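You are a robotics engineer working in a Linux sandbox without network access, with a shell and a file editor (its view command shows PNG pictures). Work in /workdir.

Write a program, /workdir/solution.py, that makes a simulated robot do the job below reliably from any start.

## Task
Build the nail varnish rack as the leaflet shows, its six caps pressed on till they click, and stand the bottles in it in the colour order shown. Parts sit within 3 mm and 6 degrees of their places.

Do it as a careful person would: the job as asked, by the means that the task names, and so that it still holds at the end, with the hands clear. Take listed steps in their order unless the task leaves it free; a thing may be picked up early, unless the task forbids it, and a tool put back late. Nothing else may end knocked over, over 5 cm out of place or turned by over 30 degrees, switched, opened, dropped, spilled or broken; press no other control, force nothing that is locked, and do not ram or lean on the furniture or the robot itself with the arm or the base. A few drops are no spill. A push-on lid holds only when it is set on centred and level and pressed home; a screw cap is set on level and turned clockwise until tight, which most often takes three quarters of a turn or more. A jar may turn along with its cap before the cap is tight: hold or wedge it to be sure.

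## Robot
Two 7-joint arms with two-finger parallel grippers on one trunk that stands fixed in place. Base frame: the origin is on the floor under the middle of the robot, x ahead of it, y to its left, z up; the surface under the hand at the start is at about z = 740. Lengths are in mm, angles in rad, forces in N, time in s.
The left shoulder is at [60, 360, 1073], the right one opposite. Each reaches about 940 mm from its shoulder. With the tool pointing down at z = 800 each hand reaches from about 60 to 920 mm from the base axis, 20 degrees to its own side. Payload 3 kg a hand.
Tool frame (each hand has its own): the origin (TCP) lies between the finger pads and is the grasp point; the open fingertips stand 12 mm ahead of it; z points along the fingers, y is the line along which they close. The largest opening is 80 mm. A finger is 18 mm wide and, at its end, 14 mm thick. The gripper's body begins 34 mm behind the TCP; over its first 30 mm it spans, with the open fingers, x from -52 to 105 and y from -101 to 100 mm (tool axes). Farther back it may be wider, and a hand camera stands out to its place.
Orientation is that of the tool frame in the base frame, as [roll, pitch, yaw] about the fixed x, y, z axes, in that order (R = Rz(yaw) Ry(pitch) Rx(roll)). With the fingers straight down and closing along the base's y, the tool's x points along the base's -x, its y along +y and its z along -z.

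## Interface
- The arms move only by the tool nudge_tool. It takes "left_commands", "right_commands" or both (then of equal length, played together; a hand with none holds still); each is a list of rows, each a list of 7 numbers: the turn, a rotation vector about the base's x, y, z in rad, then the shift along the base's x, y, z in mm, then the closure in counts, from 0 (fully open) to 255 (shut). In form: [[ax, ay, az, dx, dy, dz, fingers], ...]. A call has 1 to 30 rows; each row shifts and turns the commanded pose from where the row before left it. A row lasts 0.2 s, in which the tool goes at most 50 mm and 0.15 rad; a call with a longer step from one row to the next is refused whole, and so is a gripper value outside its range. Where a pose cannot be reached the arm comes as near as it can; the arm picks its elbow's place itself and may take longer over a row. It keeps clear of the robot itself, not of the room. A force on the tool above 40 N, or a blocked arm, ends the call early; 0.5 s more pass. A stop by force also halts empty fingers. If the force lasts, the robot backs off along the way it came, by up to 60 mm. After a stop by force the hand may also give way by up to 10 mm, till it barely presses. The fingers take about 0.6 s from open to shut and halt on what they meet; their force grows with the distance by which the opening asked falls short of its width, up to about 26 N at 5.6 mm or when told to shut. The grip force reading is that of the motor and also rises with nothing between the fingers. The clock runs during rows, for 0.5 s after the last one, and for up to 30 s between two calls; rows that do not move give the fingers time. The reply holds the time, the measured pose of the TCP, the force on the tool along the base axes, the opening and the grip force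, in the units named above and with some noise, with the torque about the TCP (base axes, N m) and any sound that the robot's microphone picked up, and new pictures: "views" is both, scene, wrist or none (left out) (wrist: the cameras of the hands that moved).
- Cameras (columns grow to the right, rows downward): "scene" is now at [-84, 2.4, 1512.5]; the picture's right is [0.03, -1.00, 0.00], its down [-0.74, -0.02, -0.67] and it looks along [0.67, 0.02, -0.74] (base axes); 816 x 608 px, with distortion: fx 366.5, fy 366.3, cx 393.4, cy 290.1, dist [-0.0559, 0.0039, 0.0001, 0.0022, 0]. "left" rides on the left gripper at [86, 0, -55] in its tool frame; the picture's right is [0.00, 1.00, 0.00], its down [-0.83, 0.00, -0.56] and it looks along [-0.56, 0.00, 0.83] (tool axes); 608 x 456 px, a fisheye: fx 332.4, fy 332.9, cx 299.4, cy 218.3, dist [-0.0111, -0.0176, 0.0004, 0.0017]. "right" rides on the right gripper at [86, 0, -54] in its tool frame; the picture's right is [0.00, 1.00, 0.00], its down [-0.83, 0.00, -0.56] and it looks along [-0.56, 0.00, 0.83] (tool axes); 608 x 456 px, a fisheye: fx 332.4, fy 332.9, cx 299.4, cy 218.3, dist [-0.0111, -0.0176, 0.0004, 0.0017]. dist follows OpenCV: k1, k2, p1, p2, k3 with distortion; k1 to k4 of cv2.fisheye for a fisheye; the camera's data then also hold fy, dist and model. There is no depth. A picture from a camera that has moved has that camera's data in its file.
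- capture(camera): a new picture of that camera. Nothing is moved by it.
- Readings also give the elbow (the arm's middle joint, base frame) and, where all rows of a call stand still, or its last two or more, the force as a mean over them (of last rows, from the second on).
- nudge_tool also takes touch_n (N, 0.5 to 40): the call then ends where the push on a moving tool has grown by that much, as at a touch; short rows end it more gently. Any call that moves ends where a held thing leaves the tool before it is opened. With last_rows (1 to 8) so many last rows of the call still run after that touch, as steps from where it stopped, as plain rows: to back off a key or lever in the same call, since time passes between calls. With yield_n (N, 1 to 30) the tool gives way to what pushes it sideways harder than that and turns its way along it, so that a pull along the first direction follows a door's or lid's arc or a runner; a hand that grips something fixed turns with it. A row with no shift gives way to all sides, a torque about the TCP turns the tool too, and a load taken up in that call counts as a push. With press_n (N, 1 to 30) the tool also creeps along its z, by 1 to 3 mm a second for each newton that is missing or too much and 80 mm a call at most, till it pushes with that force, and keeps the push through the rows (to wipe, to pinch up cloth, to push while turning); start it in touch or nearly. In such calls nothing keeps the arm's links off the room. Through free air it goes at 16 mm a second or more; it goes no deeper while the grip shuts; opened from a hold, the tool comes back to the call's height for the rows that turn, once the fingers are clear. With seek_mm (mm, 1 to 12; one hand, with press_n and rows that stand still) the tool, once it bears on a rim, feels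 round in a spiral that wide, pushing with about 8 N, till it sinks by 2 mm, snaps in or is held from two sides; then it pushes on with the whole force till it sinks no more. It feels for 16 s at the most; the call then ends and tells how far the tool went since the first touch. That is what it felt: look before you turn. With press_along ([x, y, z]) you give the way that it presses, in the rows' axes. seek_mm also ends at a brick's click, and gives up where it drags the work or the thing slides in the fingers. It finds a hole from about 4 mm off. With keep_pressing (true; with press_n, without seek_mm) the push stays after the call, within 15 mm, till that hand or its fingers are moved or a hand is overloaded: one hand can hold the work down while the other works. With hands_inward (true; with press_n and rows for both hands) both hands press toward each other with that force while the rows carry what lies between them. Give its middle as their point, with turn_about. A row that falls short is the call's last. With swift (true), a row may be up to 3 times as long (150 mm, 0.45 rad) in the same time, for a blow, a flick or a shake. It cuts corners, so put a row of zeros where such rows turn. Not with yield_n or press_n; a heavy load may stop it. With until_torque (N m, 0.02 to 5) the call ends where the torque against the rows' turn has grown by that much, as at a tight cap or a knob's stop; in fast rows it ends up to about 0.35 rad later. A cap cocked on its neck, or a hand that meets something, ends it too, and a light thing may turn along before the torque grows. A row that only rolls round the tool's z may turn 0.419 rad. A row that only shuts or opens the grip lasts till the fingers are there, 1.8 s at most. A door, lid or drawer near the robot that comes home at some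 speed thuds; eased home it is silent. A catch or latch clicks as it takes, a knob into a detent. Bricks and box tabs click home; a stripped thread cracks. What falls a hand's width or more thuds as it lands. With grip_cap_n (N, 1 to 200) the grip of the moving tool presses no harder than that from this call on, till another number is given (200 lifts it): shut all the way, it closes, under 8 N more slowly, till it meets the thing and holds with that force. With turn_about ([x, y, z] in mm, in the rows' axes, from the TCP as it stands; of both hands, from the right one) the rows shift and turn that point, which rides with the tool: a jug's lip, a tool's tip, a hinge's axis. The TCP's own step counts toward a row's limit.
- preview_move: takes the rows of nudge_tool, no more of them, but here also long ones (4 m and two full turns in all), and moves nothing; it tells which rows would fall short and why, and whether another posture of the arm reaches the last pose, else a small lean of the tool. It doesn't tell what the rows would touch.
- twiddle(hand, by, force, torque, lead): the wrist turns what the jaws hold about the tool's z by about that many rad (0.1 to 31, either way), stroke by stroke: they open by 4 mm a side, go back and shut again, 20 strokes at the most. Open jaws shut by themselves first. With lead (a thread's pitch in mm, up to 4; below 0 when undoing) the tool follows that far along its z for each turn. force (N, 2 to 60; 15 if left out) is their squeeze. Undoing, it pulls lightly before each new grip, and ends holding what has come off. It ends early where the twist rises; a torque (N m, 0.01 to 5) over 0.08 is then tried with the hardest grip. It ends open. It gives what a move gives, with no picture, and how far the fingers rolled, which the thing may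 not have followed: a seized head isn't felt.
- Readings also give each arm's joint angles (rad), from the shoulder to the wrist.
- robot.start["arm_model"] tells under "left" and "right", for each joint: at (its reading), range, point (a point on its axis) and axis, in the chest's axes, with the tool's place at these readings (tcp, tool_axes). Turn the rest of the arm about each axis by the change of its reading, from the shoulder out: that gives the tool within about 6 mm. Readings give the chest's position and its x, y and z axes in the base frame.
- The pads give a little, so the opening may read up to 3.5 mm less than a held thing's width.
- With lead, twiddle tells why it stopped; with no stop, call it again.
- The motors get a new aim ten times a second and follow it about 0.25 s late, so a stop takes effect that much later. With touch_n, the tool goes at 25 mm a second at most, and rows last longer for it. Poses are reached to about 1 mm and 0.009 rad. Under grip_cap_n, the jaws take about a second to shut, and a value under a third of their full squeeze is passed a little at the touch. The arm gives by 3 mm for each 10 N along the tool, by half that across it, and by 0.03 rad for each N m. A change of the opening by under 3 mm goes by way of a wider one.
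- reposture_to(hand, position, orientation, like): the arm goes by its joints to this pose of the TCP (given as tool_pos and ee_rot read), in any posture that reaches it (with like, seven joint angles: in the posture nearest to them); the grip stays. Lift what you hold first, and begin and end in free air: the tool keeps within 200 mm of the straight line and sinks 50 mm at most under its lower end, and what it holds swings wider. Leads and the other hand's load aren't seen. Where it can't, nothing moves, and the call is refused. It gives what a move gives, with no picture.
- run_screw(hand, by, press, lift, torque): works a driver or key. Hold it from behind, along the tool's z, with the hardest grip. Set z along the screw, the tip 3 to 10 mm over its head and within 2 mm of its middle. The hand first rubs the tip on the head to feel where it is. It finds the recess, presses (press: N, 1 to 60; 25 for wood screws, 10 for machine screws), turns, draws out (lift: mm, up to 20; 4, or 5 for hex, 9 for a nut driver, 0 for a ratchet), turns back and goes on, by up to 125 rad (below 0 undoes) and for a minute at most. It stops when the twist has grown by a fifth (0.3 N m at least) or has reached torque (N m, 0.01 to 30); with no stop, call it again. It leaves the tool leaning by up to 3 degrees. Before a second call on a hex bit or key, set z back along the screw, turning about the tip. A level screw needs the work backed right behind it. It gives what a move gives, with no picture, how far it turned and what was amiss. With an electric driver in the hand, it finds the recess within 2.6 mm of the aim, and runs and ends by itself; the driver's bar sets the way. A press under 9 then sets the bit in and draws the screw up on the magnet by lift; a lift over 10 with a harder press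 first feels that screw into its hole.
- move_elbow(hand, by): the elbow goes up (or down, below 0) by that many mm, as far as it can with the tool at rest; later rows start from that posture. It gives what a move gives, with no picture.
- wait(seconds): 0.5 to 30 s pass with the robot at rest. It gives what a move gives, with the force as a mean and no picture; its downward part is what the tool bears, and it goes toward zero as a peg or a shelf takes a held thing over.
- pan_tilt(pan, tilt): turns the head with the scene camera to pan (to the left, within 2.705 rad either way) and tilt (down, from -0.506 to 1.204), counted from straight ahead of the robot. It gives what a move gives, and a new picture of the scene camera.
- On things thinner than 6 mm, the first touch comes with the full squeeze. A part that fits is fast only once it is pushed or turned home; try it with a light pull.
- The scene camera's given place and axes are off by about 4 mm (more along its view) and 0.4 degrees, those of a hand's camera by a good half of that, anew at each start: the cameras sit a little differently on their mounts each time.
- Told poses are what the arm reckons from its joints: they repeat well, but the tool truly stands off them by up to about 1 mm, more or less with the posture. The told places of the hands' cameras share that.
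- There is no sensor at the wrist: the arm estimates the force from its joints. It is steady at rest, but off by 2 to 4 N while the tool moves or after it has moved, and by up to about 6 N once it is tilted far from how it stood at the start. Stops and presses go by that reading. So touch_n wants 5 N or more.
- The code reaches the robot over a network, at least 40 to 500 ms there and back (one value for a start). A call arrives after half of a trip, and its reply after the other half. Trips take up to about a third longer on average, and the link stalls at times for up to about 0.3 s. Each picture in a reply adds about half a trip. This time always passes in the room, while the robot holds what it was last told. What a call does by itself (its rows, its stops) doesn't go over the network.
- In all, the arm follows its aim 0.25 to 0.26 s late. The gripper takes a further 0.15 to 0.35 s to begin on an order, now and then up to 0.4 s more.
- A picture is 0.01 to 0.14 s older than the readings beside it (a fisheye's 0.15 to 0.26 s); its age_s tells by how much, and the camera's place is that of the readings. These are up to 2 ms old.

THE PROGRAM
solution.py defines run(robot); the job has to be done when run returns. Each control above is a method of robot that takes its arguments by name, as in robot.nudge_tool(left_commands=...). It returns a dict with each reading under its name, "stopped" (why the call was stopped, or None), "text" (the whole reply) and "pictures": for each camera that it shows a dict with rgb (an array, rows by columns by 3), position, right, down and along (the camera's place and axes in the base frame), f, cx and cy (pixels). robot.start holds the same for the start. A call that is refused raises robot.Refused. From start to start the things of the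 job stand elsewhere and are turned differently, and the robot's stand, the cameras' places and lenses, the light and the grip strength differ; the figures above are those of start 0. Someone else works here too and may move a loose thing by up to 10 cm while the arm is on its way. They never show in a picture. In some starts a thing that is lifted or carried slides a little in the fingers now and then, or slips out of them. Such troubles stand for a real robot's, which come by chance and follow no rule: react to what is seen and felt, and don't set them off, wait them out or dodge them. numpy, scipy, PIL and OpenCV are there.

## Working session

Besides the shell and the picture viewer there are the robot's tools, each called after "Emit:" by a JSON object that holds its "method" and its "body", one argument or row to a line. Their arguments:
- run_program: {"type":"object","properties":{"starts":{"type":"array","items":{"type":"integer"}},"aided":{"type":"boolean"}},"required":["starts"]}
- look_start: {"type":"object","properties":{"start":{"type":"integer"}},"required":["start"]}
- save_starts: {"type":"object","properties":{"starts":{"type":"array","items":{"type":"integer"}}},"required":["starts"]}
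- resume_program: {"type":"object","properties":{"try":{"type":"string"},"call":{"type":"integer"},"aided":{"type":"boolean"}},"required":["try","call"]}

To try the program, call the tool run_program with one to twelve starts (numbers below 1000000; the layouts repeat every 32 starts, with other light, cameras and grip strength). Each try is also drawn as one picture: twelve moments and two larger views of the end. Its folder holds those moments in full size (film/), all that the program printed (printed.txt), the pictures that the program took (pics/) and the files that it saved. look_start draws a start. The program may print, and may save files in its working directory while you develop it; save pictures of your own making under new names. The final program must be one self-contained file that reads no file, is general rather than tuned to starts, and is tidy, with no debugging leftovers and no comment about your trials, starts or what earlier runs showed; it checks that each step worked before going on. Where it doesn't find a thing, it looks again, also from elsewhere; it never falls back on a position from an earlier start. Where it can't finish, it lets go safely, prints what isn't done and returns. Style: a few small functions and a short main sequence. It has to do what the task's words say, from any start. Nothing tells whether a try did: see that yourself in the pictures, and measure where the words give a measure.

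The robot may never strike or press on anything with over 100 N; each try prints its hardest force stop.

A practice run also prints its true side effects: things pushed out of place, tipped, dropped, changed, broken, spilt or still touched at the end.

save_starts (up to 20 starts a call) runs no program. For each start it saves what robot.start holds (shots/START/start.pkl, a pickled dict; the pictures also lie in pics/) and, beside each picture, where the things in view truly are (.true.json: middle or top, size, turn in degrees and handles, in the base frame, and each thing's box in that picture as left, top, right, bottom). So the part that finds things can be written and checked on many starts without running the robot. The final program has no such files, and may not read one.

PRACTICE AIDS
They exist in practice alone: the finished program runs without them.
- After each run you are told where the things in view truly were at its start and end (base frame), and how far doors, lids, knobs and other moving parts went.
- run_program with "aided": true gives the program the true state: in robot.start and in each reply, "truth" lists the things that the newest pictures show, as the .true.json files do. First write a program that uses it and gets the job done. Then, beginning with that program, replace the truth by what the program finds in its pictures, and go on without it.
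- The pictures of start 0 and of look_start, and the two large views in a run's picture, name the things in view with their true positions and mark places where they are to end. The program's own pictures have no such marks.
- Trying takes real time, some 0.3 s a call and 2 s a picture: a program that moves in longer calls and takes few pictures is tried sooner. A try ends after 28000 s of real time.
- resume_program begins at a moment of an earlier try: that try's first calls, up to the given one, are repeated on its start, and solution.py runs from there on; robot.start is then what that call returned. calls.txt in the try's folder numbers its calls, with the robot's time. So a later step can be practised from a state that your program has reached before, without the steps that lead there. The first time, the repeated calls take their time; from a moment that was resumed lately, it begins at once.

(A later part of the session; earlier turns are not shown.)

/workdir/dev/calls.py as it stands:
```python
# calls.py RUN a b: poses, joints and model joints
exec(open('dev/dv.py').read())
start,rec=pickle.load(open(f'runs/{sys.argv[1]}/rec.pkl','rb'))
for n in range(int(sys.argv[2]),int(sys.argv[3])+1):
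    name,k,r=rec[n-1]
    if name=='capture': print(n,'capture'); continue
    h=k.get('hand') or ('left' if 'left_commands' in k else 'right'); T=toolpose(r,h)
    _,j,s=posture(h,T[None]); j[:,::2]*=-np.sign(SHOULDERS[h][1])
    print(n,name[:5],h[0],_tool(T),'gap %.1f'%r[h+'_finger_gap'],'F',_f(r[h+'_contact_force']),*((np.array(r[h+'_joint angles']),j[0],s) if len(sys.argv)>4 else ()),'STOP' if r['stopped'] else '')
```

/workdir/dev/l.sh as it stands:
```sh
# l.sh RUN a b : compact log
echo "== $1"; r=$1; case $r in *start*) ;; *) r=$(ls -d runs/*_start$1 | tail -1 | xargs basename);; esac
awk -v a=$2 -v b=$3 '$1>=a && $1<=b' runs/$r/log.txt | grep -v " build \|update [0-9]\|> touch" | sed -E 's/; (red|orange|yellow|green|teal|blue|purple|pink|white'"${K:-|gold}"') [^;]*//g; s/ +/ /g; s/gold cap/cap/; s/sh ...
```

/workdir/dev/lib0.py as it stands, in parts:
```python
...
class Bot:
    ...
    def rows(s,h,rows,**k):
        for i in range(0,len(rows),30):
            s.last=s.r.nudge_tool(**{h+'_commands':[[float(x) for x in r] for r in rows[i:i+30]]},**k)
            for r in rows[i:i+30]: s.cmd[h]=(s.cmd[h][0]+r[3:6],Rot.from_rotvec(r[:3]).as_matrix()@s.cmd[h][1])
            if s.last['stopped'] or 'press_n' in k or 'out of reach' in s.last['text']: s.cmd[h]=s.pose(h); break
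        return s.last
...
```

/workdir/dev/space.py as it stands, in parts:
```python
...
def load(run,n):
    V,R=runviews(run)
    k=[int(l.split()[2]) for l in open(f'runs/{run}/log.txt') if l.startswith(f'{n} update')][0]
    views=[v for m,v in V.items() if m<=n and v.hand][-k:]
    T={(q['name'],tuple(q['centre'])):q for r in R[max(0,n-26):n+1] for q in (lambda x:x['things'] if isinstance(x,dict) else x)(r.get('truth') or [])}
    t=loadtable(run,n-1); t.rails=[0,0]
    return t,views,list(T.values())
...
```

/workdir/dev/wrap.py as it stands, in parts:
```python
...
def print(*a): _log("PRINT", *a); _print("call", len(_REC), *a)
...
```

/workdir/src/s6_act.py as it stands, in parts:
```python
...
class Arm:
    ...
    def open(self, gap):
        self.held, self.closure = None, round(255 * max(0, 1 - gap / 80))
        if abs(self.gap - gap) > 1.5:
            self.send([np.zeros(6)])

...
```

Emit:
{"method": "run_program", "body": {
  "starts": [240,241,242,243,244,246,248,250,251,254,255,256],
  "aided": true
}}

```text
start 240: the program ran to its end; ended at 1179 s after 513 calls; force stops 1, the hardest at 40 N; side effects: none; picture: runs/024_start240/film.png
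truly, at the start (base frame, mm): rack base middle [783.0, 60.0, 757.0], turned -91.0 degrees; stepped rack side middle [738.0, -78.0, 798.0], turned -90.0 degrees; stepped rack side middle [738.0, -124.0, 798.0], turned -90.0 degrees; rack shelf middle [543.0, 350.0, 751.0], turned -131.0 degrees; red varnish bottle middle [503.0, 98.0, 778.0], turned -66.0 degrees; orange varnish bottle middle [864.0, -269.0, 784.0], turned 81.0 degrees; yellow varnish bottle middle [755.0, -304.0, 784.0], turned -31.0 degrees; rack shelf middle [688.0, 335.0, 752.0], turned -90.0 degrees; green varnish bottle middle [439.0, -167.0, 778.0], turned 119.0 degrees; teal varnish bottle middle [703.0, -337.0, 778.0], turned 81.0 degrees; blue varnish bottle middle [513.0, 10.0, 778.0], turned -13.0 degrees; rack shelf middle [770.0, 335.0, 752.0], turned -90.0 degrees; purple varnish bottle middle [543.0, -363.0, 778.0], turned -103.0 degrees; pink varnish bottle middle [894.0, -139.0, 778.0], turned -32.0 degrees; white varnish bottle middle [918.0, 138.0, 778.0], turned -155.0 degrees; gold end cap middle [831.0, 540.0, 747.0], turned 44.0 degrees
truly, at the end (base frame, mm): rack base middle [730.0, 59.0, 757.0], turned -90.0 degrees; stepped rack side middle [731.0, 147.0, 808.0], turned -90.0 degrees; stepped rack side middle [730.0, -29.0, 808.0], turned -90.0 degrees; rack shelf middle [777.0, 60.0, 844.0], turned 90.0 degrees; red varnish bottle middle [503.0, 98.0, 778.0], turned -66.0 degrees; orange varnish bottle middle [864.0, -269.0, 784.0], turned 81.0 degrees; yellow varnish bottle middle [755.0, -304.0, 784.0], turned -31.0 degrees; rack shelf middle [684.0, 59.0, 788.0], turned -90.0 degrees; green varnish bottle middle [439.0, -167.0, 778.0], turned 119.0 degrees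; teal varnish bottle middle [703.0, -337.0, 778.0], turned 81.0 degrees; blue varnish bottle middle [513.0, 10.0, 778.0], turned -13.0 degrees; rack shelf middle [730.0, 59.0, 816.0], turned -90.0 degrees; purple varnish bottle middle [543.0, -363.0, 778.0], turned -103.0 degrees; pink varnish bottle middle [894.0, -139.0, 778.0], turned -32.0 degrees; white varnish bottle middle [398.0, 80.0, 778.0], turned 10.0 degrees; gold end cap middle [831.0, 540.0, 747.0], turned 44.0 degrees
call 69 Trouble: the left arm was stopped in row 3 (left hand): the force on the tool passed its limit at 40 N (the readings are from after the stop); the commanded pose is now the measured one.
call 256 Trouble: TEST drop shelf.
call 333 Trouble: the shelf isn't where it was.
call 459 Trouble: the shelf slipped out of the fingers.
call 513 TEST END
real 4071 cpu 760

start 241: the program ran to its end; ended at 738 s after 380 calls; force stops 0; side effects: none; picture: runs/024_start241/film.png
truly, at the start (base frame, mm): rack base middle [520.0, -55.0, 757.0], turned 9.0 degrees; stepped rack side middle [688.0, -228.0, 798.0], turned -90.0 degrees; stepped rack side middle [688.0, -274.0, 798.0], turned -90.0 degrees; rack shelf middle [503.0, 266.0, 752.0], turned -32.0 degrees; red varnish bottle middle [536.0, -292.0, 784.0], turned -115.0 degrees; orange varnish bottle middle [717.0, -181.0, 784.0], turned -45.0 degrees; yellow varnish bottle middle [900.0, -56.0, 778.0], turned 2.0 degrees; rack shelf middle [638.0, 185.0, 752.0], turned -90.0 degrees; green varnish bottle middle [939.0, -214.0, 778.0], turned -70.0 degrees; teal varnish bottle middle [810.0, -427.0, 784.0], turned -12.0 degrees; blue varnish bottle middle [586.0, -449.0, 784.0], turned -134.0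 degrees; rack shelf middle [720.0, 185.0, 752.0], turned -90.0 degrees; purple varnish bottle middle [552.0, -223.0, 784.0], turned 38.0 degrees; pink varnish bottle middle [830.0, -488.0, 778.0], turned -119.0 degrees; white varnish bottle middle [540.0, -527.0, 778.0], turned 156.0 degrees; gold end cap middle [533.0, 127.0, 753.0], turned -94.0 degrees
truly, at the end (base frame, mm): rack base middle [608.0, -43.0, 757.0], turned 9.0 degrees; stepped rack side middle [694.0, -30.0, 808.0], turned -171.0 degrees; stepped rack side middle [520.0, -57.0, 808.0], turned -171.0 degrees; rack shelf middle [601.0, 1.0, 788.0], turned 9.0 degrees; red varnish bottle middle [536.0, -292.0, 784.0], turned -115.0 degrees; orange varnish bottle middle [717.0, -181.0, 784.0], turned -45.0 degrees; yellow varnish bottle middle [900.0, -56.0, 778.0], turned 2.0 degrees; rack shelf middle [614.0, -90.0, 844.0], turned 8.0 degrees; green varnish bottle middle [939.0, -214.0, 778.0], turned -70.0 degrees; teal varnish bottle middle [810.0, -427.0, 784.0], turned -12.0 degrees; blue varnish bottle middle [586.0, -449.0, 784.0], turned -134.0 degrees; rack shelf middle [607.0, -45.0, 816.0], turned 9.0 degrees; purple varnish bottle middle [552.0, -223.0, 784.0], turned 38.0 degrees; pink varnish bottle middle [830.0, -488.0, 778.0], turned -119.0 degrees; white varnish bottle middle [540.0, -527.0, 778.0], turned 156.0 degrees; gold end cap middle [533.0, 127.0, 753.0], turned -94.0 degrees
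call 43 Trouble: TEST drop shelf.
call 380 TEST END
real 4266 cpu 892

start 242: the program ran to its end; ended at 1664 s after 820 calls; force stops 0; side effects: none; picture: runs/024_start242/film.png
truly, at the start (base frame, mm): rack base middle [598.0, -63.0, 757.0], turned 159.0 degrees; stepped rack side middle [688.0, -228.0, 798.0], turned -90.0 degrees; stepped rack side middle [688.0, -274.0, 798.0], turned -90.0 degrees; rack shelf middle [556.0, 185.0, 752.0], turned -90.0 degrees; red varnish bottle middle [674.0, -537.0, 755.0], turned -178.0 degrees; orange varnish bottle middle [787.0, -173.0, 784.0], turned -135.0 degrees; yellow varnish bottle middle [935.0, -333.0, 778.0], turned -135.0 degrees; rack shelf middle [627.0, 207.0, 752.0], turned -90.0 degrees; green varnish bottle middle [766.0, -100.0, 784.0], turned 49.0 degrees; teal varnish bottle middle [447.0, -402.0, 755.0], turned 88.0 degrees; blue varnish bottle middle [870.0, -80.0, 778.0], turned 172.0 degrees; rack shelf middle [720.0, 185.0, 752.0], turned -90.0 degrees; purple varnish bottle middle [455.0, -340.0, 755.0], turned 89.0 degrees; pink varnish bottle middle [454.0, -281.0, 755.0], turned -87.0 degrees; white varnish bottle middle [607.0, -535.0, 778.0], turned 122.0 degrees; gold end cap middle [731.0, 328.0, 747.0], turned 175.0 degrees
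truly, at the end (base frame, mm): rack base middle [598.0, -63.0, 757.0], turned 159.0 degrees; stepped rack side middle [680.0, -94.0, 808.0], turned -21.0 degrees; stepped rack side middle [516.0, -31.0, 808.0], turned -21.0 degrees; rack shelf middle [581.0, -106.0, 788.0], turned 159.0 degrees; red varnish bottle middle [674.0, -537.0, 755.0], turned -178.0 degrees; orange varnish bottle middle [787.0, -173.0, 784.0], turned -135.0 degrees; yellow varnish bottle middle [935.0, -333.0, 778.0], turned -135.0 degrees; rack shelf middle [598.0, -63.0, 816.0], turned -21.0 degrees; green varnish bottle middle [766.0, -100.0, 784.0], turned 49.0 degrees; teal varnish bottle middle [447.0, -402.0, 755.0], turned 88.0 degrees; blue varnish bottle middle [870.0, -80.0, 778.0], turned 172.0 degrees; rack shelf middle [407.0, 110.0, 762.0], turned -30.0 degrees; purple varnish bottle middle [455.0, -340.0, 755.0], turned 89.0 degrees; pink varnish bottle middle [454.0, -281.0, 755.0], turned -87.0 degrees; white varnish bottle middle [607.0, -535.0, 778.0], turned 122.0 degrees; gold end cap middle [731.0, 328.0, 747.0], turned 175.0 degrees
call 91 Trouble: TEST drop shelf.
call 141 Trouble: the shelf isn't where it was.
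call 243 Trouble: the shelf isn't where it was.
call 282 Trouble: the shelf slipped out of the fingers.
call 391 Trouble: the shelf has shifted in the fingers.
call 441 Trouble: the shelf has shifted in the fingers.
call 534 Trouble: the shelf has shifted in the fingers.
call 624 Trouble: the shelf has shifted in the fingers.
call 715 Trouble: the shelf has shifted in the fingers.
call 809 Trouble: the shelf has shifted in the fingers.
call 820 Not fitted: shelf, gold cap, gold cap, gold cap, gold cap, gold cap, gold cap, red bottle, orange bottle, yellow bottle, green bottle, teal bottle, blue bottle, purple bottle, pink bottle, white bottle
real 5616 cpu 1247

start 243: the program ran to its end; ended at 1229 s after 595 calls; force stops 0; side effects: none; picture: runs/024_start243/film.png
truly, at the start (base frame, mm): rack base middle [756.0, -51.0, 757.0], turned -9.0 degrees; stepped rack side middle [738.0, -178.0, 798.0], turned -90.0 degrees; stepped rack side middle [738.0, -224.0, 798.0], turned -90.0 degrees; rack shelf middle [548.0, 301.0, 752.0], turned -10.0 degrees; red varnish bottle middle [829.0, -281.0, 784.0], turned 62.0 degrees; orange varnish bottle middle [848.0, -214.0, 784.0], turned 130.0 degrees; yellow varnish bottle middle [943.0, -294.0, 778.0], turned -13.0 degrees; rack shelf middle [448.0, 55.0, 746.0], turned 105.0 degrees; green varnish bottle middle [628.0, -232.0, 784.0], turned 30.0 degrees; teal varnish bottle middle [512.0, -186.0, 755.0], turned 75.0 degrees; blue varnish bottle middle [693.0, -519.0, 778.0], turned 129.0 degrees; rack shelf middle [770.0, 235.0, 752.0], turned -90.0 degrees; purple varnish bottle middle [615.0, -451.0, 778.0], turned 105.0 degrees; pink varnish bottle middle [591.0, -129.0, 784.0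], turned -142.0 degrees; white varnish bottle middle [497.0, -215.0, 778.0], turned -162.0 degrees; gold end cap middle [854.0, 82.0, 753.0], turned -111.0 degrees
truly, at the end (base frame, mm): rack base middle [690.0, -40.0, 757.0], turned -9.0 degrees; stepped rack side middle [776.0, -54.0, 808.0], turned -9.0 degrees; stepped rack side middle [602.0, -26.0, 808.0], turned -9.0 degrees; rack shelf middle [682.0, -86.0, 788.0], turned 171.0 degrees; red varnish bottle middle [829.0, -281.0, 784.0], turned 62.0 degrees; orange varnish bottle middle [848.0, -214.0, 784.0], turned 130.0 degrees; yellow varnish bottle middle [943.0, -294.0, 778.0], turned -13.0 degrees; rack shelf middle [689.0, -41.0, 816.0], turned 171.0 degrees; green varnish bottle middle [628.0, -232.0, 784.0], turned 30.0 degrees; teal varnish bottle middle [512.0, -186.0, 755.0], turned 75.0 degrees; blue varnish bottle middle [693.0, -519.0, 778.0], turned 129.0 degrees; rack shelf middle [697.0, 4.0, 844.0], turned -9.0 degrees; purple varnish bottle middle [615.0, -451.0, 778.0], turned 105.0 degrees; pink varnish bottle middle [717.0, -359.0, 784.0], turned -172.0 degrees; white varnish bottle middle [497.0, -215.0, 778.0], turned -162.0 degrees; gold end cap middle [538.0, 39.0, 747.0], turned 53.0 degrees
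call 191 Trouble: the side slipped out of the fingers.
call 270 Trouble: TEST drop shelf.
call 418 Trouble: the side isn't where it was.
call 594 TEST END
real 2989 cpu 430

start 244: the program ran to its end; ended at 1320 s after 634 calls; force stops 0; side effects: none; picture: runs/024_start244/film.png
truly, at the start (base frame, mm): rack base middle [688.0, -75.0, 757.0], turned -90.0 degrees; stepped rack side middle [688.0, -228.0, 798.0], turned -90.0 degrees; stepped rack side middle [688.0, -274.0, 798.0], turned -90.0 degrees; rack shelf middle [475.0, 32.0, 751.0], turned -45.0 degrees; red varnish bottle middle [472.0, -266.0, 778.0], turned -168.0 degrees; orange varnish bottle middle [922.0, -344.0, 778.0], turned -107.0 degrees; yellow varnish bottle middle [569.0, -273.0, 784.0], turned 156.0 degrees; rack shelf middle [638.0, 185.0, 752.0], turned -90.0 degrees; green varnish bottle middle [872.0, -374.0, 755.0], turned -88.0 degrees; teal varnish bottle middle [704.0, -450.0, 784.0], turned -168.0 degrees; blue varnish bottle middle [791.0, -314.0, 784.0], turned 18.0 degrees; rack shelf middle [720.0, 185.0, 752.0], turned -90.0 degrees; purple varnish bottle middle [491.0, -165.0, 778.0], turned -131.0 degrees; pink varnish bottle middle [771.0, -392.0, 784.0], turned -47.0 degrees; white varnish bottle middle [945.0, -164.0, 778.0], turned -78.0 degrees; gold end cap middle [755.0, 321.0, 747.0], turned -14.0 degrees
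truly, at the end (base frame, mm): rack base middle [688.0, -75.0, 757.0], turned -90.0 degrees; stepped rack side middle [689.0, -163.0, 808.0], turned -90.0 degrees; stepped rack side middle [689.0, 13.0, 808.0], turned -90.0 degrees; rack shelf middle [583.0, -70.0, 758.0], turned -85.0 degrees; red varnish bottle middle [472.0, -266.0, 778.0], turned -168.0 degrees; orange varnish bottle middle [922.0, -344.0, 778.0], turned -107.0 degrees; yellow varnish bottle middle [569.0, -273.0, 784.0], turned 156.0 degrees; rack shelf middle [643.0, -75.0, 788.0], turned -90.0 degrees; green varnish bottle middle [872.0, -374.0, 755.0], turned -88.0 degrees; teal varnish bottle middle [704.0, -450.0, 784.0], turned -168.0 degrees; blue varnish bottle middle [791.0, -314.0, 784.0], turned 18.0 degrees; rack shelf middle [689.0, -76.0, 816.0], turned -90.0 degrees; purple varnish bottle middle [491.0, -165.0, 778.0], turned -131.0 degrees; pink varnish bottle middle [771.0, -392.0, 784.0], turned -47.0 degrees; white varnish bottle middle [387.0, -80.0, 778.0], turned 132.0 degrees; gold end cap middle [755.0, 321.0, 747.0], turned -14.0 degrees
call 146 Trouble: TEST drop shelf.
call 268 Trouble: no shelf is in sight.
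call 340 Trouble: no shelf is in sight.
call 409 Trouble: no shelf is in sight.
call 483 Trouble: there is no way to fit the shelf.
call 559 Trouble: there is no way to fit the shelf.
call 632 Trouble: no shelf is in sight.
call 634 Not fitted: shelf, gold cap, gold cap, gold cap, gold cap, gold cap, gold cap, red bottle, orange bottle, yellow bottle, green bottle, teal bottle, blue bottle, purple bottle, pink bottle, white bottle
real 6533 cpu 2245

start 246: the program ran to its end; ended at 695 s after 347 calls; force stops 0; side effects: none; picture: runs/024_start246/film.png
truly, at the start (base frame, mm): rack base middle [688.0, 75.0, 757.0], turned -90.0 degrees; stepped rack side middle [688.0, -78.0, 798.0], turned -90.0 degrees; stepped rack side middle [688.0, -124.0, 798.0], turned -90.0 degrees; rack shelf middle [496.0, 209.0, 751.0], turned 127.0 degrees; red varnish bottle middle [748.0, -238.0, 784.0], turned -11.0 degrees; orange varnish bottle middle [546.0, -263.0, 784.0], turned 89.0 degrees; yellow varnish bottle middle [408.0, -212.0, 778.0], turned 125.0 degrees; rack shelf middle [570.0, 421.0, 752.0], turned -68.0 degrees; green varnish bottle middle [807.0, 12.0, 784.0], turned 24.0 degrees; teal varnish bottle middle [774.0, -369.0, 778.0], turned 68.0 degrees; blue varnish bottle middle [802.0, 98.0, 784.0], turned 134.0 degrees; rack shelf middle [720.0, 335.0, 752.0], turned -90.0 degrees; purple varnish bottle middle [636.0, -422.0, 778.0], turned 149.0 degrees; pink varnish bottle middle [695.0, -317.0, 784.0], turned 7.0 degrees; white varnish bottle middle [899.0, -32.0, 778.0], turned -66.0 degrees; gold end cap middle [777.0, 540.0, 747.0], turned -179.0 degrees
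truly, at the end (base frame, mm): rack base middle [688.0, 75.0, 757.0], turned -90.0 degrees; stepped rack side middle [689.0, 163.0, 808.0], turned -90.0 degrees; stepped rack side middle [689.0, -13.0, 808.0], turned -90.0 degrees; rack shelf middle [735.0, 75.0, 844.0], turned -90.0 degrees; red varnish bottle middle [748.0, -238.0, 784.0], turned -11.0 degrees; orange varnish bottle middle [546.0, -263.0, 784.0], turned 89.0 degrees; yellow varnish bottle middle [408.0, -212.0, 778.0], turned 125.0 degrees; rack shelf middle [642.0, 75.0, 788.0], turned -90.0 degrees; green varnish bottle middle [429.0, 1.0, 778.0], turned -22.0 degrees; teal varnish bottle middle [774.0, -369.0, 778.0], turned 68.0 degrees; blue varnish bottle middle [388.0, 120.0, 778.0], turned -106.0 degrees; rack shelf middle [689.0, 75.0, 816.0], turned -90.0 degrees; purple varnish bottle middle [636.0, -422.0, 778.0], turned 149.0 degrees; pink varnish bottle middle [695.0, -317.0, 784.0], turned 7.0 degrees; white varnish bottle middle [899.0, -32.0, 778.0], turned -66.0 degrees; gold end cap middle [777.0, 540.0, 747.0], turned -179.0 degrees
call 183 Trouble: the shelf isn't where it was.
call 271 Trouble: TEST drop shelf.
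call 347 TEST END
real 2007 cpu 304

start 248: the program ran to its end; ended at 1603 s after 688 calls; force stops 0; side effects: none; picture: runs/024_start248/film.png
truly, at the start (base frame, mm): rack base middle [828.0, 36.0, 757.0], turned -3.0 degrees; stepped rack side middle [688.0, -78.0, 798.0], turned -90.0 degrees; stepped rack side middle [688.0, -124.0, 798.0], turned -90.0 degrees; rack shelf middle [521.0, 219.0, 752.0], turned 98.0 degrees; red varnish bottle middle [705.0, -188.0, 784.0], turned 89.0 degrees; orange varnish bottle middle [666.0, -250.0, 784.0], turned 155.0 degrees; yellow varnish bottle middle [811.0, -271.0, 784.0], turned 50.0 degrees; rack shelf middle [638.0, 335.0, 752.0], turned -90.0 degrees; green varnish bottle middle [529.0, -219.0, 784.0], turned 170.0 degrees; teal varnish bottle middle [482.0, 38.0, 778.0], turned 100.0 degrees; blue varnish bottle middle [512.0, -336.0, 778.0], turned 13.0 degrees; rack shelf middle [714.0, 362.0, 752.0], turned -95.0 degrees; purple varnish bottle middle [568.0, 38.0, 784.0], turned -6.0 degrees; pink varnish bottle middle [623.0, -394.0, 778.0], turned -30.0 degrees; white varnish bottle middle [879.0, -122.0, 778.0], turned -117.0 degrees; gold end cap middle [590.0, 232.0, 753.0], turned 81.0 degrees
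truly, at the end (base frame, mm): rack base middle [694.0, 42.0, 757.0], turned -3.0 degrees; stepped rack side middle [606.0, 47.0, 808.0], turned -3.0 degrees; stepped rack side middle [782.0, 38.0, 808.0], turned -3.0 degrees; rack shelf middle [697.0, 89.0, 844.0], turned -3.0 degrees; red varnish bottle middle [705.0, -188.0, 784.0], turned 89.0 degrees; orange varnish bottle middle [666.0, -250.0, 784.0], turned 155.0 degrees; yellow varnish bottle middle [811.0, -271.0, 784.0], turned 50.0 degrees; rack shelf middle [692.0, -4.0, 788.0], turned 177.0 degrees; green varnish bottle middle [529.0, -219.0, 784.0], turned 170.0 degrees; teal varnish bottle middle [482.0, 38.0, 778.0], turned 100.0 degrees; blue varnish bottle middle [512.0, -336.0, 778.0], turned 13.0 degrees; rack shelf middle [695.0, 43.0, 816.0], turned -3.0 degrees; purple varnish bottle middle [379.0, 110.0, 778.0], turned -18.0 degrees; pink varnish bottle middle [623.0, -394.0, 778.0], turned -30.0 degrees; white varnish bottle middle [879.0, -122.0, 778.0], turned -117.0 degrees; gold end cap middle [590.0, 232.0, 753.0], turned 81.0 degrees
call 196 Trouble: the shelf slipped out of the fingers.
call 242 Trouble: the shelf slipped out of the fingers.
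call 351 Trouble: TEST drop shelf.
call 531 Trouble: there is no way to fit the shelf.
call 688 TEST END
real 4646 cpu 865

start 250: the program ran to its end; ended at 603 s after 288 calls; force stops 0; side effects: none; picture: runs/024_start250/film.png
truly, at the start (base frame, mm): rack base middle [653.0, -161.0, 757.0], turned -87.0 degrees; stepped rack side middle [688.0, -328.0, 798.0], turned -90.0 degrees; stepped rack side middle [688.0, -374.0, 798.0], turned -90.0 degrees; rack shelf middle [556.0, 85.0, 752.0], turned -90.0 degrees; red varnish bottle middle [895.0, -419.0, 778.0], turned 171.0 degrees; orange varnish bottle middle [800.0, -512.0, 784.0], turned -27.0 degrees; yellow varnish bottle middle [455.0, -199.0, 755.0], turned -93.0 degrees; rack shelf middle [414.0, 30.0, 746.0], turned 136.0 degrees; green varnish bottle middle [931.0, -199.0, 778.0], turned 46.0 degrees; teal varnish bottle middle [640.0, -624.0, 778.0], turned 91.0 degrees; blue varnish bottle middle [785.0, -160.0, 784.0], turned -98.0 degrees; rack shelf middle [720.0, 85.0, 752.0], turned -90.0 degrees; purple varnish bottle middle [454.0, -473.0, 755.0], turned -87.0 degrees; pink varnish bottle middle [873.0, -393.0, 755.0], turned 92.0 degrees; white varnish bottle middle [558.0, -343.0, 784.0], turned 103.0 degrees; gold end cap middle [627.0, -21.0, 753.0], turned -81.0 degrees
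truly, at the end (base frame, mm): rack base middle [653.0, -161.0, 757.0], turned -87.0 degrees; stepped rack side middle [659.0, -249.0, 808.0], turned -87.0 degrees; stepped rack side middle [649.0, -73.0, 808.0], turned -87.0 degrees; rack shelf middle [608.0, -164.0, 788.0], turned -87.0 degrees; red varnish bottle middle [895.0, -419.0, 778.0], turned 171.0 degrees; orange varnish bottle middle [800.0, -512.0, 784.0], turned -27.0 degrees; yellow varnish bottle middle [455.0, -199.0, 755.0], turned -93.0 degrees; rack shelf middle [700.0, -160.0, 844.0], turned -87.0 degrees; green varnish bottle middle [931.0, -199.0, 778.0], turned 46.0 degrees; teal varnish bottle middle [640.0, -624.0, 778.0], turned 91.0 degrees; blue varnish bottle middle [785.0, -160.0, 784.0], turned -98.0 degrees; rack shelf middle [654.0, -161.0, 816.0], turned -87.0 degrees; purple varnish bottle middle [454.0, -473.0, 755.0], turned -87.0 degrees; pink varnish bottle middle [873.0, -393.0, 755.0], turned 92.0 degrees; white varnish bottle middle [558.0, -343.0, 784.0], turned 103.0 degrees; gold end cap middle [627.0, -21.0, 753.0], turned -81.0 degrees
call 96 Trouble: TEST drop shelf.
call 143 Trouble: the shelf has shifted in the fingers.
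call 288 TEST END
real 1521 cpu 205

start 251: the program ran to its end; ended at 1179 s after 560 calls; force stops 0; side effects: none; picture: runs/024_start251/film.png
truly, at the start (base frame, mm): rack base middle [688.0, 25.0, 757.0], turned -90.0 degrees; stepped rack side middle [688.0, -128.0, 798.0], turned -90.0 degrees; stepped rack side middle [688.0, -174.0, 798.0], turned -90.0 degrees; rack shelf middle [454.0, 60.0, 746.0], turned 66.0 degrees; red varnish bottle middle [806.0, -78.0, 784.0], turned -132.0 degrees; orange varnish bottle middle [819.0, -461.0, 778.0], turned -40.0 degrees; yellow varnish bottle middle [690.0, -438.0, 755.0], turned 4.0 degrees; rack shelf middle [566.0, 312.0, 752.0], turned 110.0 degrees; green varnish bottle middle [879.0, 46.0, 755.0], turned 90.0 degrees; teal varnish bottle middle [792.0, -334.0, 784.0], turned -2.0 degrees; blue varnish bottle middle [408.0, -304.0, 778.0], turned -33.0 degrees; rack shelf middle [720.0, 285.0, 752.0], turned -90.0 degrees; purple varnish bottle middle [473.0, -289.0, 778.0], turned -46.0 degrees; pink varnish bottle middle [859.0, -276.0, 778.0], turned -172.0 degrees; white varnish bottle middle [881.0, -169.0, 755.0], turned -91.0 degrees; gold end cap middle [671.0, 289.0, 753.0], turned 109.0 degrees
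truly, at the end (base frame, mm): rack base middle [688.0, 25.0, 757.0], turned -90.0 degrees; stepped rack side middle [689.0, -63.0, 808.0], turned -90.0 degrees; stepped rack side middle [689.0, 113.0, 808.0], turned -90.0 degrees; rack shelf middle [642.0, 25.0, 789.0], turned 90.0 degrees; red varnish bottle middle [398.0, -159.0, 778.0], turned 62.0 degrees; orange varnish bottle middle [819.0, -461.0, 778.0], turned -40.0 degrees; yellow varnish bottle middle [690.0, -438.0, 755.0], turned 4.0 degrees; rack shelf middle [689.0, 25.0, 817.0], turned 90.0 degrees; green varnish bottle middle [638.0, 350.0, 761.0], turned -179.0 degrees; teal varnish bottle middle [792.0, -334.0, 784.0], turned -2.0 degrees; blue varnish bottle middle [408.0, -304.0, 778.0], turned -33.0 degrees; rack shelf middle [797.0, 55.0, 757.0], turned -101.0 degrees; purple varnish bottle middle [473.0, -289.0, 778.0], turned -46.0 degrees; pink varnish bottle middle [859.0, -276.0, 778.0], turned -172.0 degrees; white varnish bottle middle [881.0, -169.0, 755.0], turned -91.0 degrees; gold end cap middle [671.0, 289.0, 753.0], turned 109.0 degrees
call 196 Trouble: TEST drop shelf.
call 235 Trouble: there is no way to fit the shelf.
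call 316 Trouble: there is no way to fit the shelf.
call 395 Trouble: no shelf is in sight.
call 474 Trouble: no shelf is in sight.
call 554 Trouble: no shelf is in sight.
call 560 Not fitted: shelf, gold cap, gold cap, gold cap, gold cap, gold cap, gold cap, red bottle, orange bottle, yellow bottle, green bottle, teal bottle, blue bottle, purple bottle, pink bottle, white bottle
real 4842 cpu 1073

start 254: the program ran to its end; ended at 507 s after 269 calls; force stops 0; side effects: none; picture: runs/024_start254/film.png
truly, at the start (base frame, mm): rack base middle [688.0, -25.0, 757.0], turned -90.0 degrees; stepped rack side middle [688.0, -178.0, 798.0], turned -90.0 degrees; stepped rack side middle [688.0, -224.0, 798.0], turned -90.0 degrees; rack shelf middle [551.0, 266.0, 752.0], turned -79.0 degrees; red varnish bottle middle [834.0, -190.0, 778.0], turned 27.0 degrees; orange varnish bottle middle [576.0, -195.0, 784.0], turned 143.0 degrees; yellow varnish bottle middle [420.0, -257.0, 778.0], turned -106.0 degrees; rack shelf middle [638.0, 235.0, 752.0], turned -90.0 degrees; green varnish bottle middle [802.0, -359.0, 784.0], turned 1.0 degrees; teal varnish bottle middle [735.0, -324.0, 784.0], turned 95.0 degrees; blue varnish bottle middle [540.0, -124.0, 784.0], turned 153.0 degrees; rack shelf middle [728.0, 345.0, 752.0], turned -84.0 degrees; purple varnish bottle middle [451.0, 55.0, 778.0], turned -143.0 degrees; pink varnish bottle middle [805.0, -291.0, 784.0], turned 56.0 degrees; white varnish bottle middle [616.0, -506.0, 778.0], turned 81.0 degrees; gold end cap middle [593.0, 106.0, 753.0], turned -52.0 degrees
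truly, at the end (base frame, mm): rack base middle [688.0, -25.0, 757.0], turned -90.0 degrees; stepped rack side middle [688.0, 63.0, 808.0], turned -90.0 degrees; stepped rack side middle [688.0, -113.0, 808.0], turned -90.0 degrees; rack shelf middle [642.0, -26.0, 788.0], turned -90.0 degrees; red varnish bottle middle [834.0, -190.0, 778.0], turned 27.0 degrees; orange varnish bottle middle [576.0, -195.0, 784.0], turned 143.0 degrees; yellow varnish bottle middle [420.0, -257.0, 778.0], turned -106.0 degrees; rack shelf middle [687.0, -24.0, 816.0], turned -90.0 degrees; green varnish bottle middle [802.0, -359.0, 784.0], turned 1.0 degrees; teal varnish bottle middle [735.0, -324.0, 784.0], turned 95.0 degrees; blue varnish bottle middle [540.0, -124.0, 784.0], turned 153.0 degrees; rack shelf middle [733.0, -25.0, 844.0], turned -90.0 degrees; purple varnish bottle middle [451.0, 55.0, 778.0], turned -143.0 degrees; pink varnish bottle middle [805.0, -291.0, 784.0], turned 56.0 degrees; white varnish bottle middle [616.0, -506.0, 778.0], turned 81.0 degrees; gold end cap middle [593.0, 106.0, 753.0], turned -52.0 degrees
call 171 Trouble: TEST drop shelf.
call 269 TEST END
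real 1789 cpu 267

start 255: the program ran to its end; ended at 1169 s after 582 calls; force stops 0; side effects: none; picture: runs/024_start255/film.png
truly, at the start (base frame, mm): rack base middle [688.0, -75.0, 757.0], turned -90.0 degrees; stepped rack side middle [688.0, -228.0, 798.0], turned -90.0 degrees; stepped rack side middle [688.0, -274.0, 798.0], turned -90.0 degrees; rack shelf middle [507.0, 252.0, 751.0], turned 106.0 degrees; red varnish bottle middle [552.0, -192.0, 784.0], turned 93.0 degrees; orange varnish bottle middle [621.0, -512.0, 778.0], turned -96.0 degrees; yellow varnish bottle middle [936.0, -130.0, 778.0], turned -87.0 degrees; rack shelf middle [642.0, 153.0, 752.0], turned -94.0 degrees; green varnish bottle middle [616.0, -432.0, 784.0], turned -101.0 degrees; teal varnish bottle middle [527.0, -367.0, 784.0], turned -26.0 degrees; blue varnish bottle middle [529.0, -78.0, 784.0], turned -155.0 degrees; rack shelf middle [720.0, 185.0, 752.0], turned -90.0 degrees; purple varnish bottle middle [539.0, -252.0, 784.0], turned 162.0 degrees; pink varnish bottle middle [538.0, -427.0, 784.0], turned 60.0 degrees; white varnish bottle middle [744.0, -554.0, 778.0], turned 125.0 degrees; gold end cap middle [578.0, 49.0, 753.0], turned -67.0 degrees
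truly, at the end (base frame, mm): rack base middle [688.0, -75.0, 757.0], turned -90.0 degrees; stepped rack side middle [689.0, -163.0, 808.0], turned -90.0 degrees; stepped rack side middle [689.0, 13.0, 808.0], turned -90.0 degrees; rack shelf middle [689.0, -75.0, 816.0], turned 90.0 degrees; red varnish bottle middle [552.0, -192.0, 784.0], turned 93.0 degrees; orange varnish bottle middle [621.0, -512.0, 778.0], turned -96.0 degrees; yellow varnish bottle middle [397.0, -280.0, 778.0], turned 108.0 degrees; rack shelf middle [735.0, -76.0, 844.0], turned 90.0 degrees; green varnish bottle middle [616.0, -432.0, 784.0], turned -101.0 degrees; teal varnish bottle middle [527.0, -367.0, 784.0], turned -26.0 degrees; blue varnish bottle middle [529.0, -78.0, 784.0], turned -155.0 degrees; rack shelf middle [643.0, -74.0, 788.0], turned -90.0 degrees; purple varnish bottle middle [539.0, -252.0, 784.0], turned 162.0 degrees; pink varnish bottle middle [538.0, -427.0, 784.0], turned 60.0 degrees; white varnish bottle middle [744.0, -554.0, 778.0], turned 125.0 degrees; gold end cap middle [579.0, 49.0, 753.0], turned -67.0 degrees
call 147 Trouble: TEST drop shelf.
call 270 Trouble: there is no way to fit the shelf.
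call 346 Trouble: there is no way to fit the shelf.
call 422 Trouble: there is no way to fit the shelf.
call 582 TEST END
real 6179 cpu 1887

start 256: the program ran to its end; ended at 1613 s after 737 calls; force stops 0; side effects: none; picture: runs/024_start256/film.png
truly, at the start (base frame, mm): rack base middle [688.0, 75.0, 757.0], turned -90.0 degrees; stepped rack side middle [688.0, -78.0, 798.0], turned -90.0 degrees; stepped rack side middle [688.0, -124.0, 798.0], turned -90.0 degrees; rack shelf middle [516.0, 330.0, 752.0], turned 58.0 degrees; red varnish bottle middle [814.0, -123.0, 784.0], turned -36.0 degrees; orange varnish bottle middle [804.0, -66.0, 784.0], turned -87.0 degrees; yellow varnish bottle middle [741.0, -300.0, 784.0], turned 66.0 degrees; rack shelf middle [540.0, 101.0, 752.0], turned -86.0 degrees; green varnish bottle middle [432.0, -101.0, 778.0], turned 106.0 degrees; teal varnish bottle middle [452.0, -67.0, 755.0], turned -112.0 degrees; blue varnish bottle middle [442.0, -198.0, 778.0], turned -69.0 degrees; rack shelf middle [720.0, 335.0, 752.0], turned -90.0 degrees; purple varnish bottle middle [694.0, -222.0, 784.0], turned -42.0 degrees; pink varnish bottle middle [525.0, -311.0, 784.0], turned -40.0 degrees; white varnish bottle middle [543.0, -156.0, 784.0], turned 87.0 degrees; gold end cap middle [715.0, 574.0, 747.0], turned 163.0 degrees
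truly, at the end (base frame, mm): rack base middle [688.0, 75.0, 757.0], turned -90.0 degrees; stepped rack side middle [689.0, 164.0, 808.0], turned -90.0 degrees; stepped rack side middle [688.0, -13.0, 808.0], turned -90.0 degrees; rack shelf middle [734.0, 76.0, 844.0], turned -90.0 degrees; red varnish bottle middle [814.0, -123.0, 784.0], turned -36.0 degrees; orange varnish bottle middle [804.0, -66.0, 784.0], turned -87.0 degrees; yellow varnish bottle middle [741.0, -300.0, 784.0], turned 66.0 degrees; rack shelf middle [641.0, 76.0, 788.0], turned -90.0 degrees; green varnish bottle middle [432.0, -101.0, 778.0], turned 106.0 degrees; teal varnish bottle middle [452.0, -67.0, 755.0], turned -112.0 degrees; blue varnish bottle middle [442.0, -198.0, 778.0], turned -69.0 degrees; rack shelf middle [688.0, 76.0, 816.0], turned 90.0 degrees; purple varnish bottle middle [694.0, -222.0, 784.0], turned -42.0 degrees; pink varnish bottle middle [525.0, -311.0, 784.0], turned -40.0 degrees; white varnish bottle middle [543.0, -156.0, 784.0], turned 87.0 degrees; gold end cap middle [715.0, 574.0, 747.0], turned 163.0 degrees
call 61 Trouble: the fingers missed the gold cap.
call 182 Trouble: TEST drop shelf.
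call 266 Trouble: the fingers missed the shelf.
call 347 Trouble: the fingers met something on the way to the shelf.
call 434 Trouble: the shelf slipped out of the fingers.
call 584 Trouble: the shelf can't be set down as it is held.
call 737 TEST END
real 6538 cpu 1889
```

```bash
cd /workdir; W=200 bash dev/l.sh 240 20 72 | grep -v "check_hold\| aim \|find_rack\|examine" | tail -6; python3 dev/calls.py 024_start240 62 72 | cut -c1-130; grep -n "40 N" runs/021_start227/log.txt | cut -c1-60; W=200 bash dev/l.sh 242 360 445 | grep -v "find_rack"
```

```text
28 update rack 1 missing []: base 783,60,757 0.00; shelf 688,335,753 0.81; shelf 769,335,753 0.79; shelf 543,349,750 T3 0.65; side 738,-78,798 0.62; side 738,-125,798 0.67
28 white bottle left aside cost 9.0 w18 [917 137 797] tilt -45 yaw -180 -> [398 80 797] tilt -45 yaw -15
54 lower short -0.0 off [0.4 0.1] F [2.6 -0.8 3.3] gap 17
57 push left [884 77 763] tilt -30 yaw 179 -> [814 79 763] tilt -30 yaw 179
69 > stopped in row 3 (left hand): the force on the tool passed its limit at 40 N (the readings are from after the stop); the commanded pose is now the mea
69 : the left arm was stopped in row 3 (left hand): the force on the tool passed its limit at 40 N (the readings are from after the stop); the commanded pose is now the measured one.
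62 repos l [725.0 78.5 862.5] tilt -6 yaw -127 gap 30.5 F [-1.0 2.1 1.0] 
63 repos l [804.5 78.6 862.0] tilt -17 yaw -153 gap 30.5 F [0.2 1.4 1.9] 
64 repos l [883.6 77.8 862.4] tilt -30 yaw 179 gap 30.5 F [-1.3 2.6 1.1] 
65 nudge l [884.8 78.1 803.3] tilt -30 yaw 179 gap 30.5 F [0.6 0.3 1.8] 
66 nudge l [884.7 78.0 803.1] tilt -30 yaw 179 gap 80.0 F [0.8 1.5 3.1] 
67 nudge l [883.3 78.4 762.5] tilt -30 yaw 179 gap 80.0 F [-1.5 1.3 1.2] 
68 nudge l [818.5 79.0 771.3] tilt -31 yaw 179 gap 80.0 F [6.8 1.3 11.3] 
69 nudge l [818.5 78.5 771.3] tilt -30 yaw 179 gap 79.9 F [-3.3 1.6 2.7] STOP
70 nudge l [819.5 78.9 771.4] tilt -30 yaw 179 gap 80.0 F [0.2 0.9 0.9] 
71 nudge l [819.4 78.4 831.6] tilt -30 yaw 179 gap 80.0 F [0.0 1.3 -1.3] 
72 repos l [749.0 152.1 863.1] tilt -17 yaw -143 gap 80.0 F [-2.1 0.9 -0.2] 
30:85     > stopped in row 24 (right hand): the force on the
37:123     > stopped in row 15 (left hand): the force on the
== 242
367 check_hold shelf 1 0.77 @[597 -66 847] T1 ERR [0.6 -0.3 0.1] T0 yaw +0.1
367 aim base 4 0.72 @[598 -63 746] T0 ERR [0.0 0.0 0.6] T0 yaw -0.1
369 lower short -0.2 off [0.4 0.3] F [-1.3 -0.4 -1.6] gap 43
372 lower short -0.2 off [1.0 -0.6] F [0.2 -0.4 1.2] gap 43
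375 check_seat shelf 5 0.60 @[598 -63 810] T0 ERR [0.3 -0.0 0.6] T0 yaw -0.1
375 check_seat shelf 1 0.84 @[599 -63 809] T0 ERR [1.1 -0.5 0.4] T0 yaw -0.0
375 shelf left relay cost 11 w13 [415 52 777] tilt -0 yaw -45 -> [650 148 782] tilt 0 yaw -45
381 examine shelf 1 0.53 @[394 64 761] T90 ERR [0.9 -0.6 -0.4] T90 yaw -55
381 examine shelf 1 0.54 @[394 64 761] T90 ERR [1.0 -0.6 -0.9] T90 yaw +34
381 examine shelf 1 0.52 @[395 63 761] T90 ERR [1.8 -1.5 -0.9] T90 yaw +34
391 check_hold shelf 1 0.11 @[574 225 786] T65 ERR [-56 57 -0.4] T65 yaw -1.8
391 : the shelf has shifted in the fingers.
425 update rack 5 missing []: base 599,-63,758 0.72; shelf 407,111,762 T90 0.56
425 shelf left relay cost 11 w13 [427 98 776] tilt -0 yaw -30 -> [662 163 782] tilt 0 yaw -0
431 examine shelf 1 0.56 @[403 105 761] T90 ERR [0.5 -0.2 -0.6] T90 yaw +20
431 examine shelf 1 0.56 @[403 105 761] T90 ERR [0.5 -0.3 -0.6] T90 yaw +35
431 examine shelf 1 0.48 @[404 104 761] T90 ERR [1.3 -0.8 -0.6] T90 yaw +35
441 check_hold shelf 1 0.16 @[552 164 786] T65 ERR [-84 0.3 -0.1] T65 yaw +0.6
441 : the shelf has shifted in the fingers.
```

```bash
cd /workdir; python3 - <<'E'
import pickle,numpy as np
np.set_printoptions(precision=2,suppress=True,linewidth=200)
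for run,ns in (('024_start240',(67,68,69,70,71)),('021_start227',(84,85,86,122,123,124))):
    st,rec=pickle.load(open(f'runs/{run}/rec.pkl','rb'))
    for n in ns:
        name,k,r=rec[n-1]; h='left' if 'left_commands' in k else 'right'; rows=np.array(k[h+'_commands'])
        print(run[-3:],n,h,len(rows),rows[:,:6].sum(0),'t',r['time'],np.array(r[h+'_tool_pos']),np.array(r[h+'_contact_force']),np.array(r[h+'_wrist_torque']),np.array(r[h+'_joint angles']))
E
grep -h " push " runs/021_start227/log.txt; grep -h " push " runs/0{14,15,16,20,21,24}_*/log.txt | awk '{print $3,$8,$10}' | sort | uniq -c | sort -k3n | tr '\n' ';'
```

```text
240 67 left 15 [  0.  -0.   0.  -1.   0. -40.] t 153.9 [883.3  78.4 762.5] [-1.5  1.3  1.2] [-0.05 -0.13  0.05] [ 0.38  1.44 -0.08  0.68 -0.2   0.53 -2.63]
240 68 left 21 [  0.     0.01   0.   -69.     1.     1.  ] t 159.0 [818.5  79.  771.3] [ 6.8  1.3 11.3] [0.24 0.18 0.04] [ 0.47  1.1  -0.16  1.33 -0.28  0.23 -2.48]
240 69 left 3 [ 0.  0.  0. 10.  0.  0.] t 160.5 [818.5  78.5 771.3] [-3.3  1.6  2.7] [0.06 0.31 0.17] [ 0.46  1.1  -0.14  1.32 -0.28  0.26 -2.49]
240 70 left 1 [0. 0. 0. 0. 0. 0.] t 161.6 [819.5  78.9 771.4] [0.2 0.9 0.9] [-0.01  0.17  0.07] [ 0.46  1.1  -0.14  1.31 -0.28  0.26 -2.49]
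240 71 left 6 [ 0.  0.  0.  0.  0. 60.] t 163.7 [819.4  78.4 831.6] [ 0.   1.3 -1.3] [-0.23 -0.2  -0.05] [ 0.44  0.96 -0.12  1.39 -0.29  0.31 -2.51]
227 84 right 15 [  0.01   0.     0.01   1.     0.   -40.  ] t 183.6 [432.6 -77.3 753.9] [0.8 0.9 0.7] [0.   0.08 0.15] [ 0.63  0.47  0.02  2.46 -0.02  0.22  0.15]
227 85 right 27 [-0. -0. -0. 78. 44.  6.] t 189.1 [493.7 -43.  760.6] [-0.3  0.1  0.9] [ 0.   -0.02  0.08] [ 0.61  0.56  0.02  2.23 -0.02  0.36  0.13]
227 86 right 1 [0. 0. 0. 0. 0. 0.] t 190.1 [493.5 -43.1 760.5] [0.2 0.5 0.7] [-0.02 -0.01  0.06] [ 0.61  0.56  0.02  2.23 -0.02  0.36  0.13]
227 122 left 15 [  0.   0.  -0.  -1.   0. -41.] t 272.4 [472.5 -32.4 759.9] [ 0.6 -0.3  1. ] [ 0.15 -0.06 -0.07] [0.76 0.61 0.   2.11 0.   0.42 1.27]
227 123 left 15 [ 0.  0. -0. 44. 24.  0.] t 276.0 [506.  -15.3 761.4] [-0.7 -1.5 -0.2] [0.29 0.04 0.03] [0.7  0.64 0.   2.06 0.01 0.45 1.2 ]
227 124 left 1 [0. 0. 0. 0. 0. 0.] t 277.0 [506.  -15.3 761.4] [-0.2 -1.3 -0.8] [ 0.22 -0.01 -0.09] [0.7  0.64 0.   2.06 0.01 0.45 1.2 ]
79 push right [432.3 -77.4 754.2] tilt 0 yaw 29 -> [510.7 -33.2 760.2] tilt 0 yaw 29
115 push left [473.1 -33.1 760.2] tilt 0 yaw 29 -> [516.7 -8.5 760.2] tilt 0 yaw 29
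      1 left -30 -180;      5 left -30 179;      1 left -15 177;      1 left -15 178;      1 right 0 99;      2 left 0 -3;      2 right 0 -8;      2 right 0 29;      3 left 0 29;      4 left 0 -9;      5 left 0 9;
```

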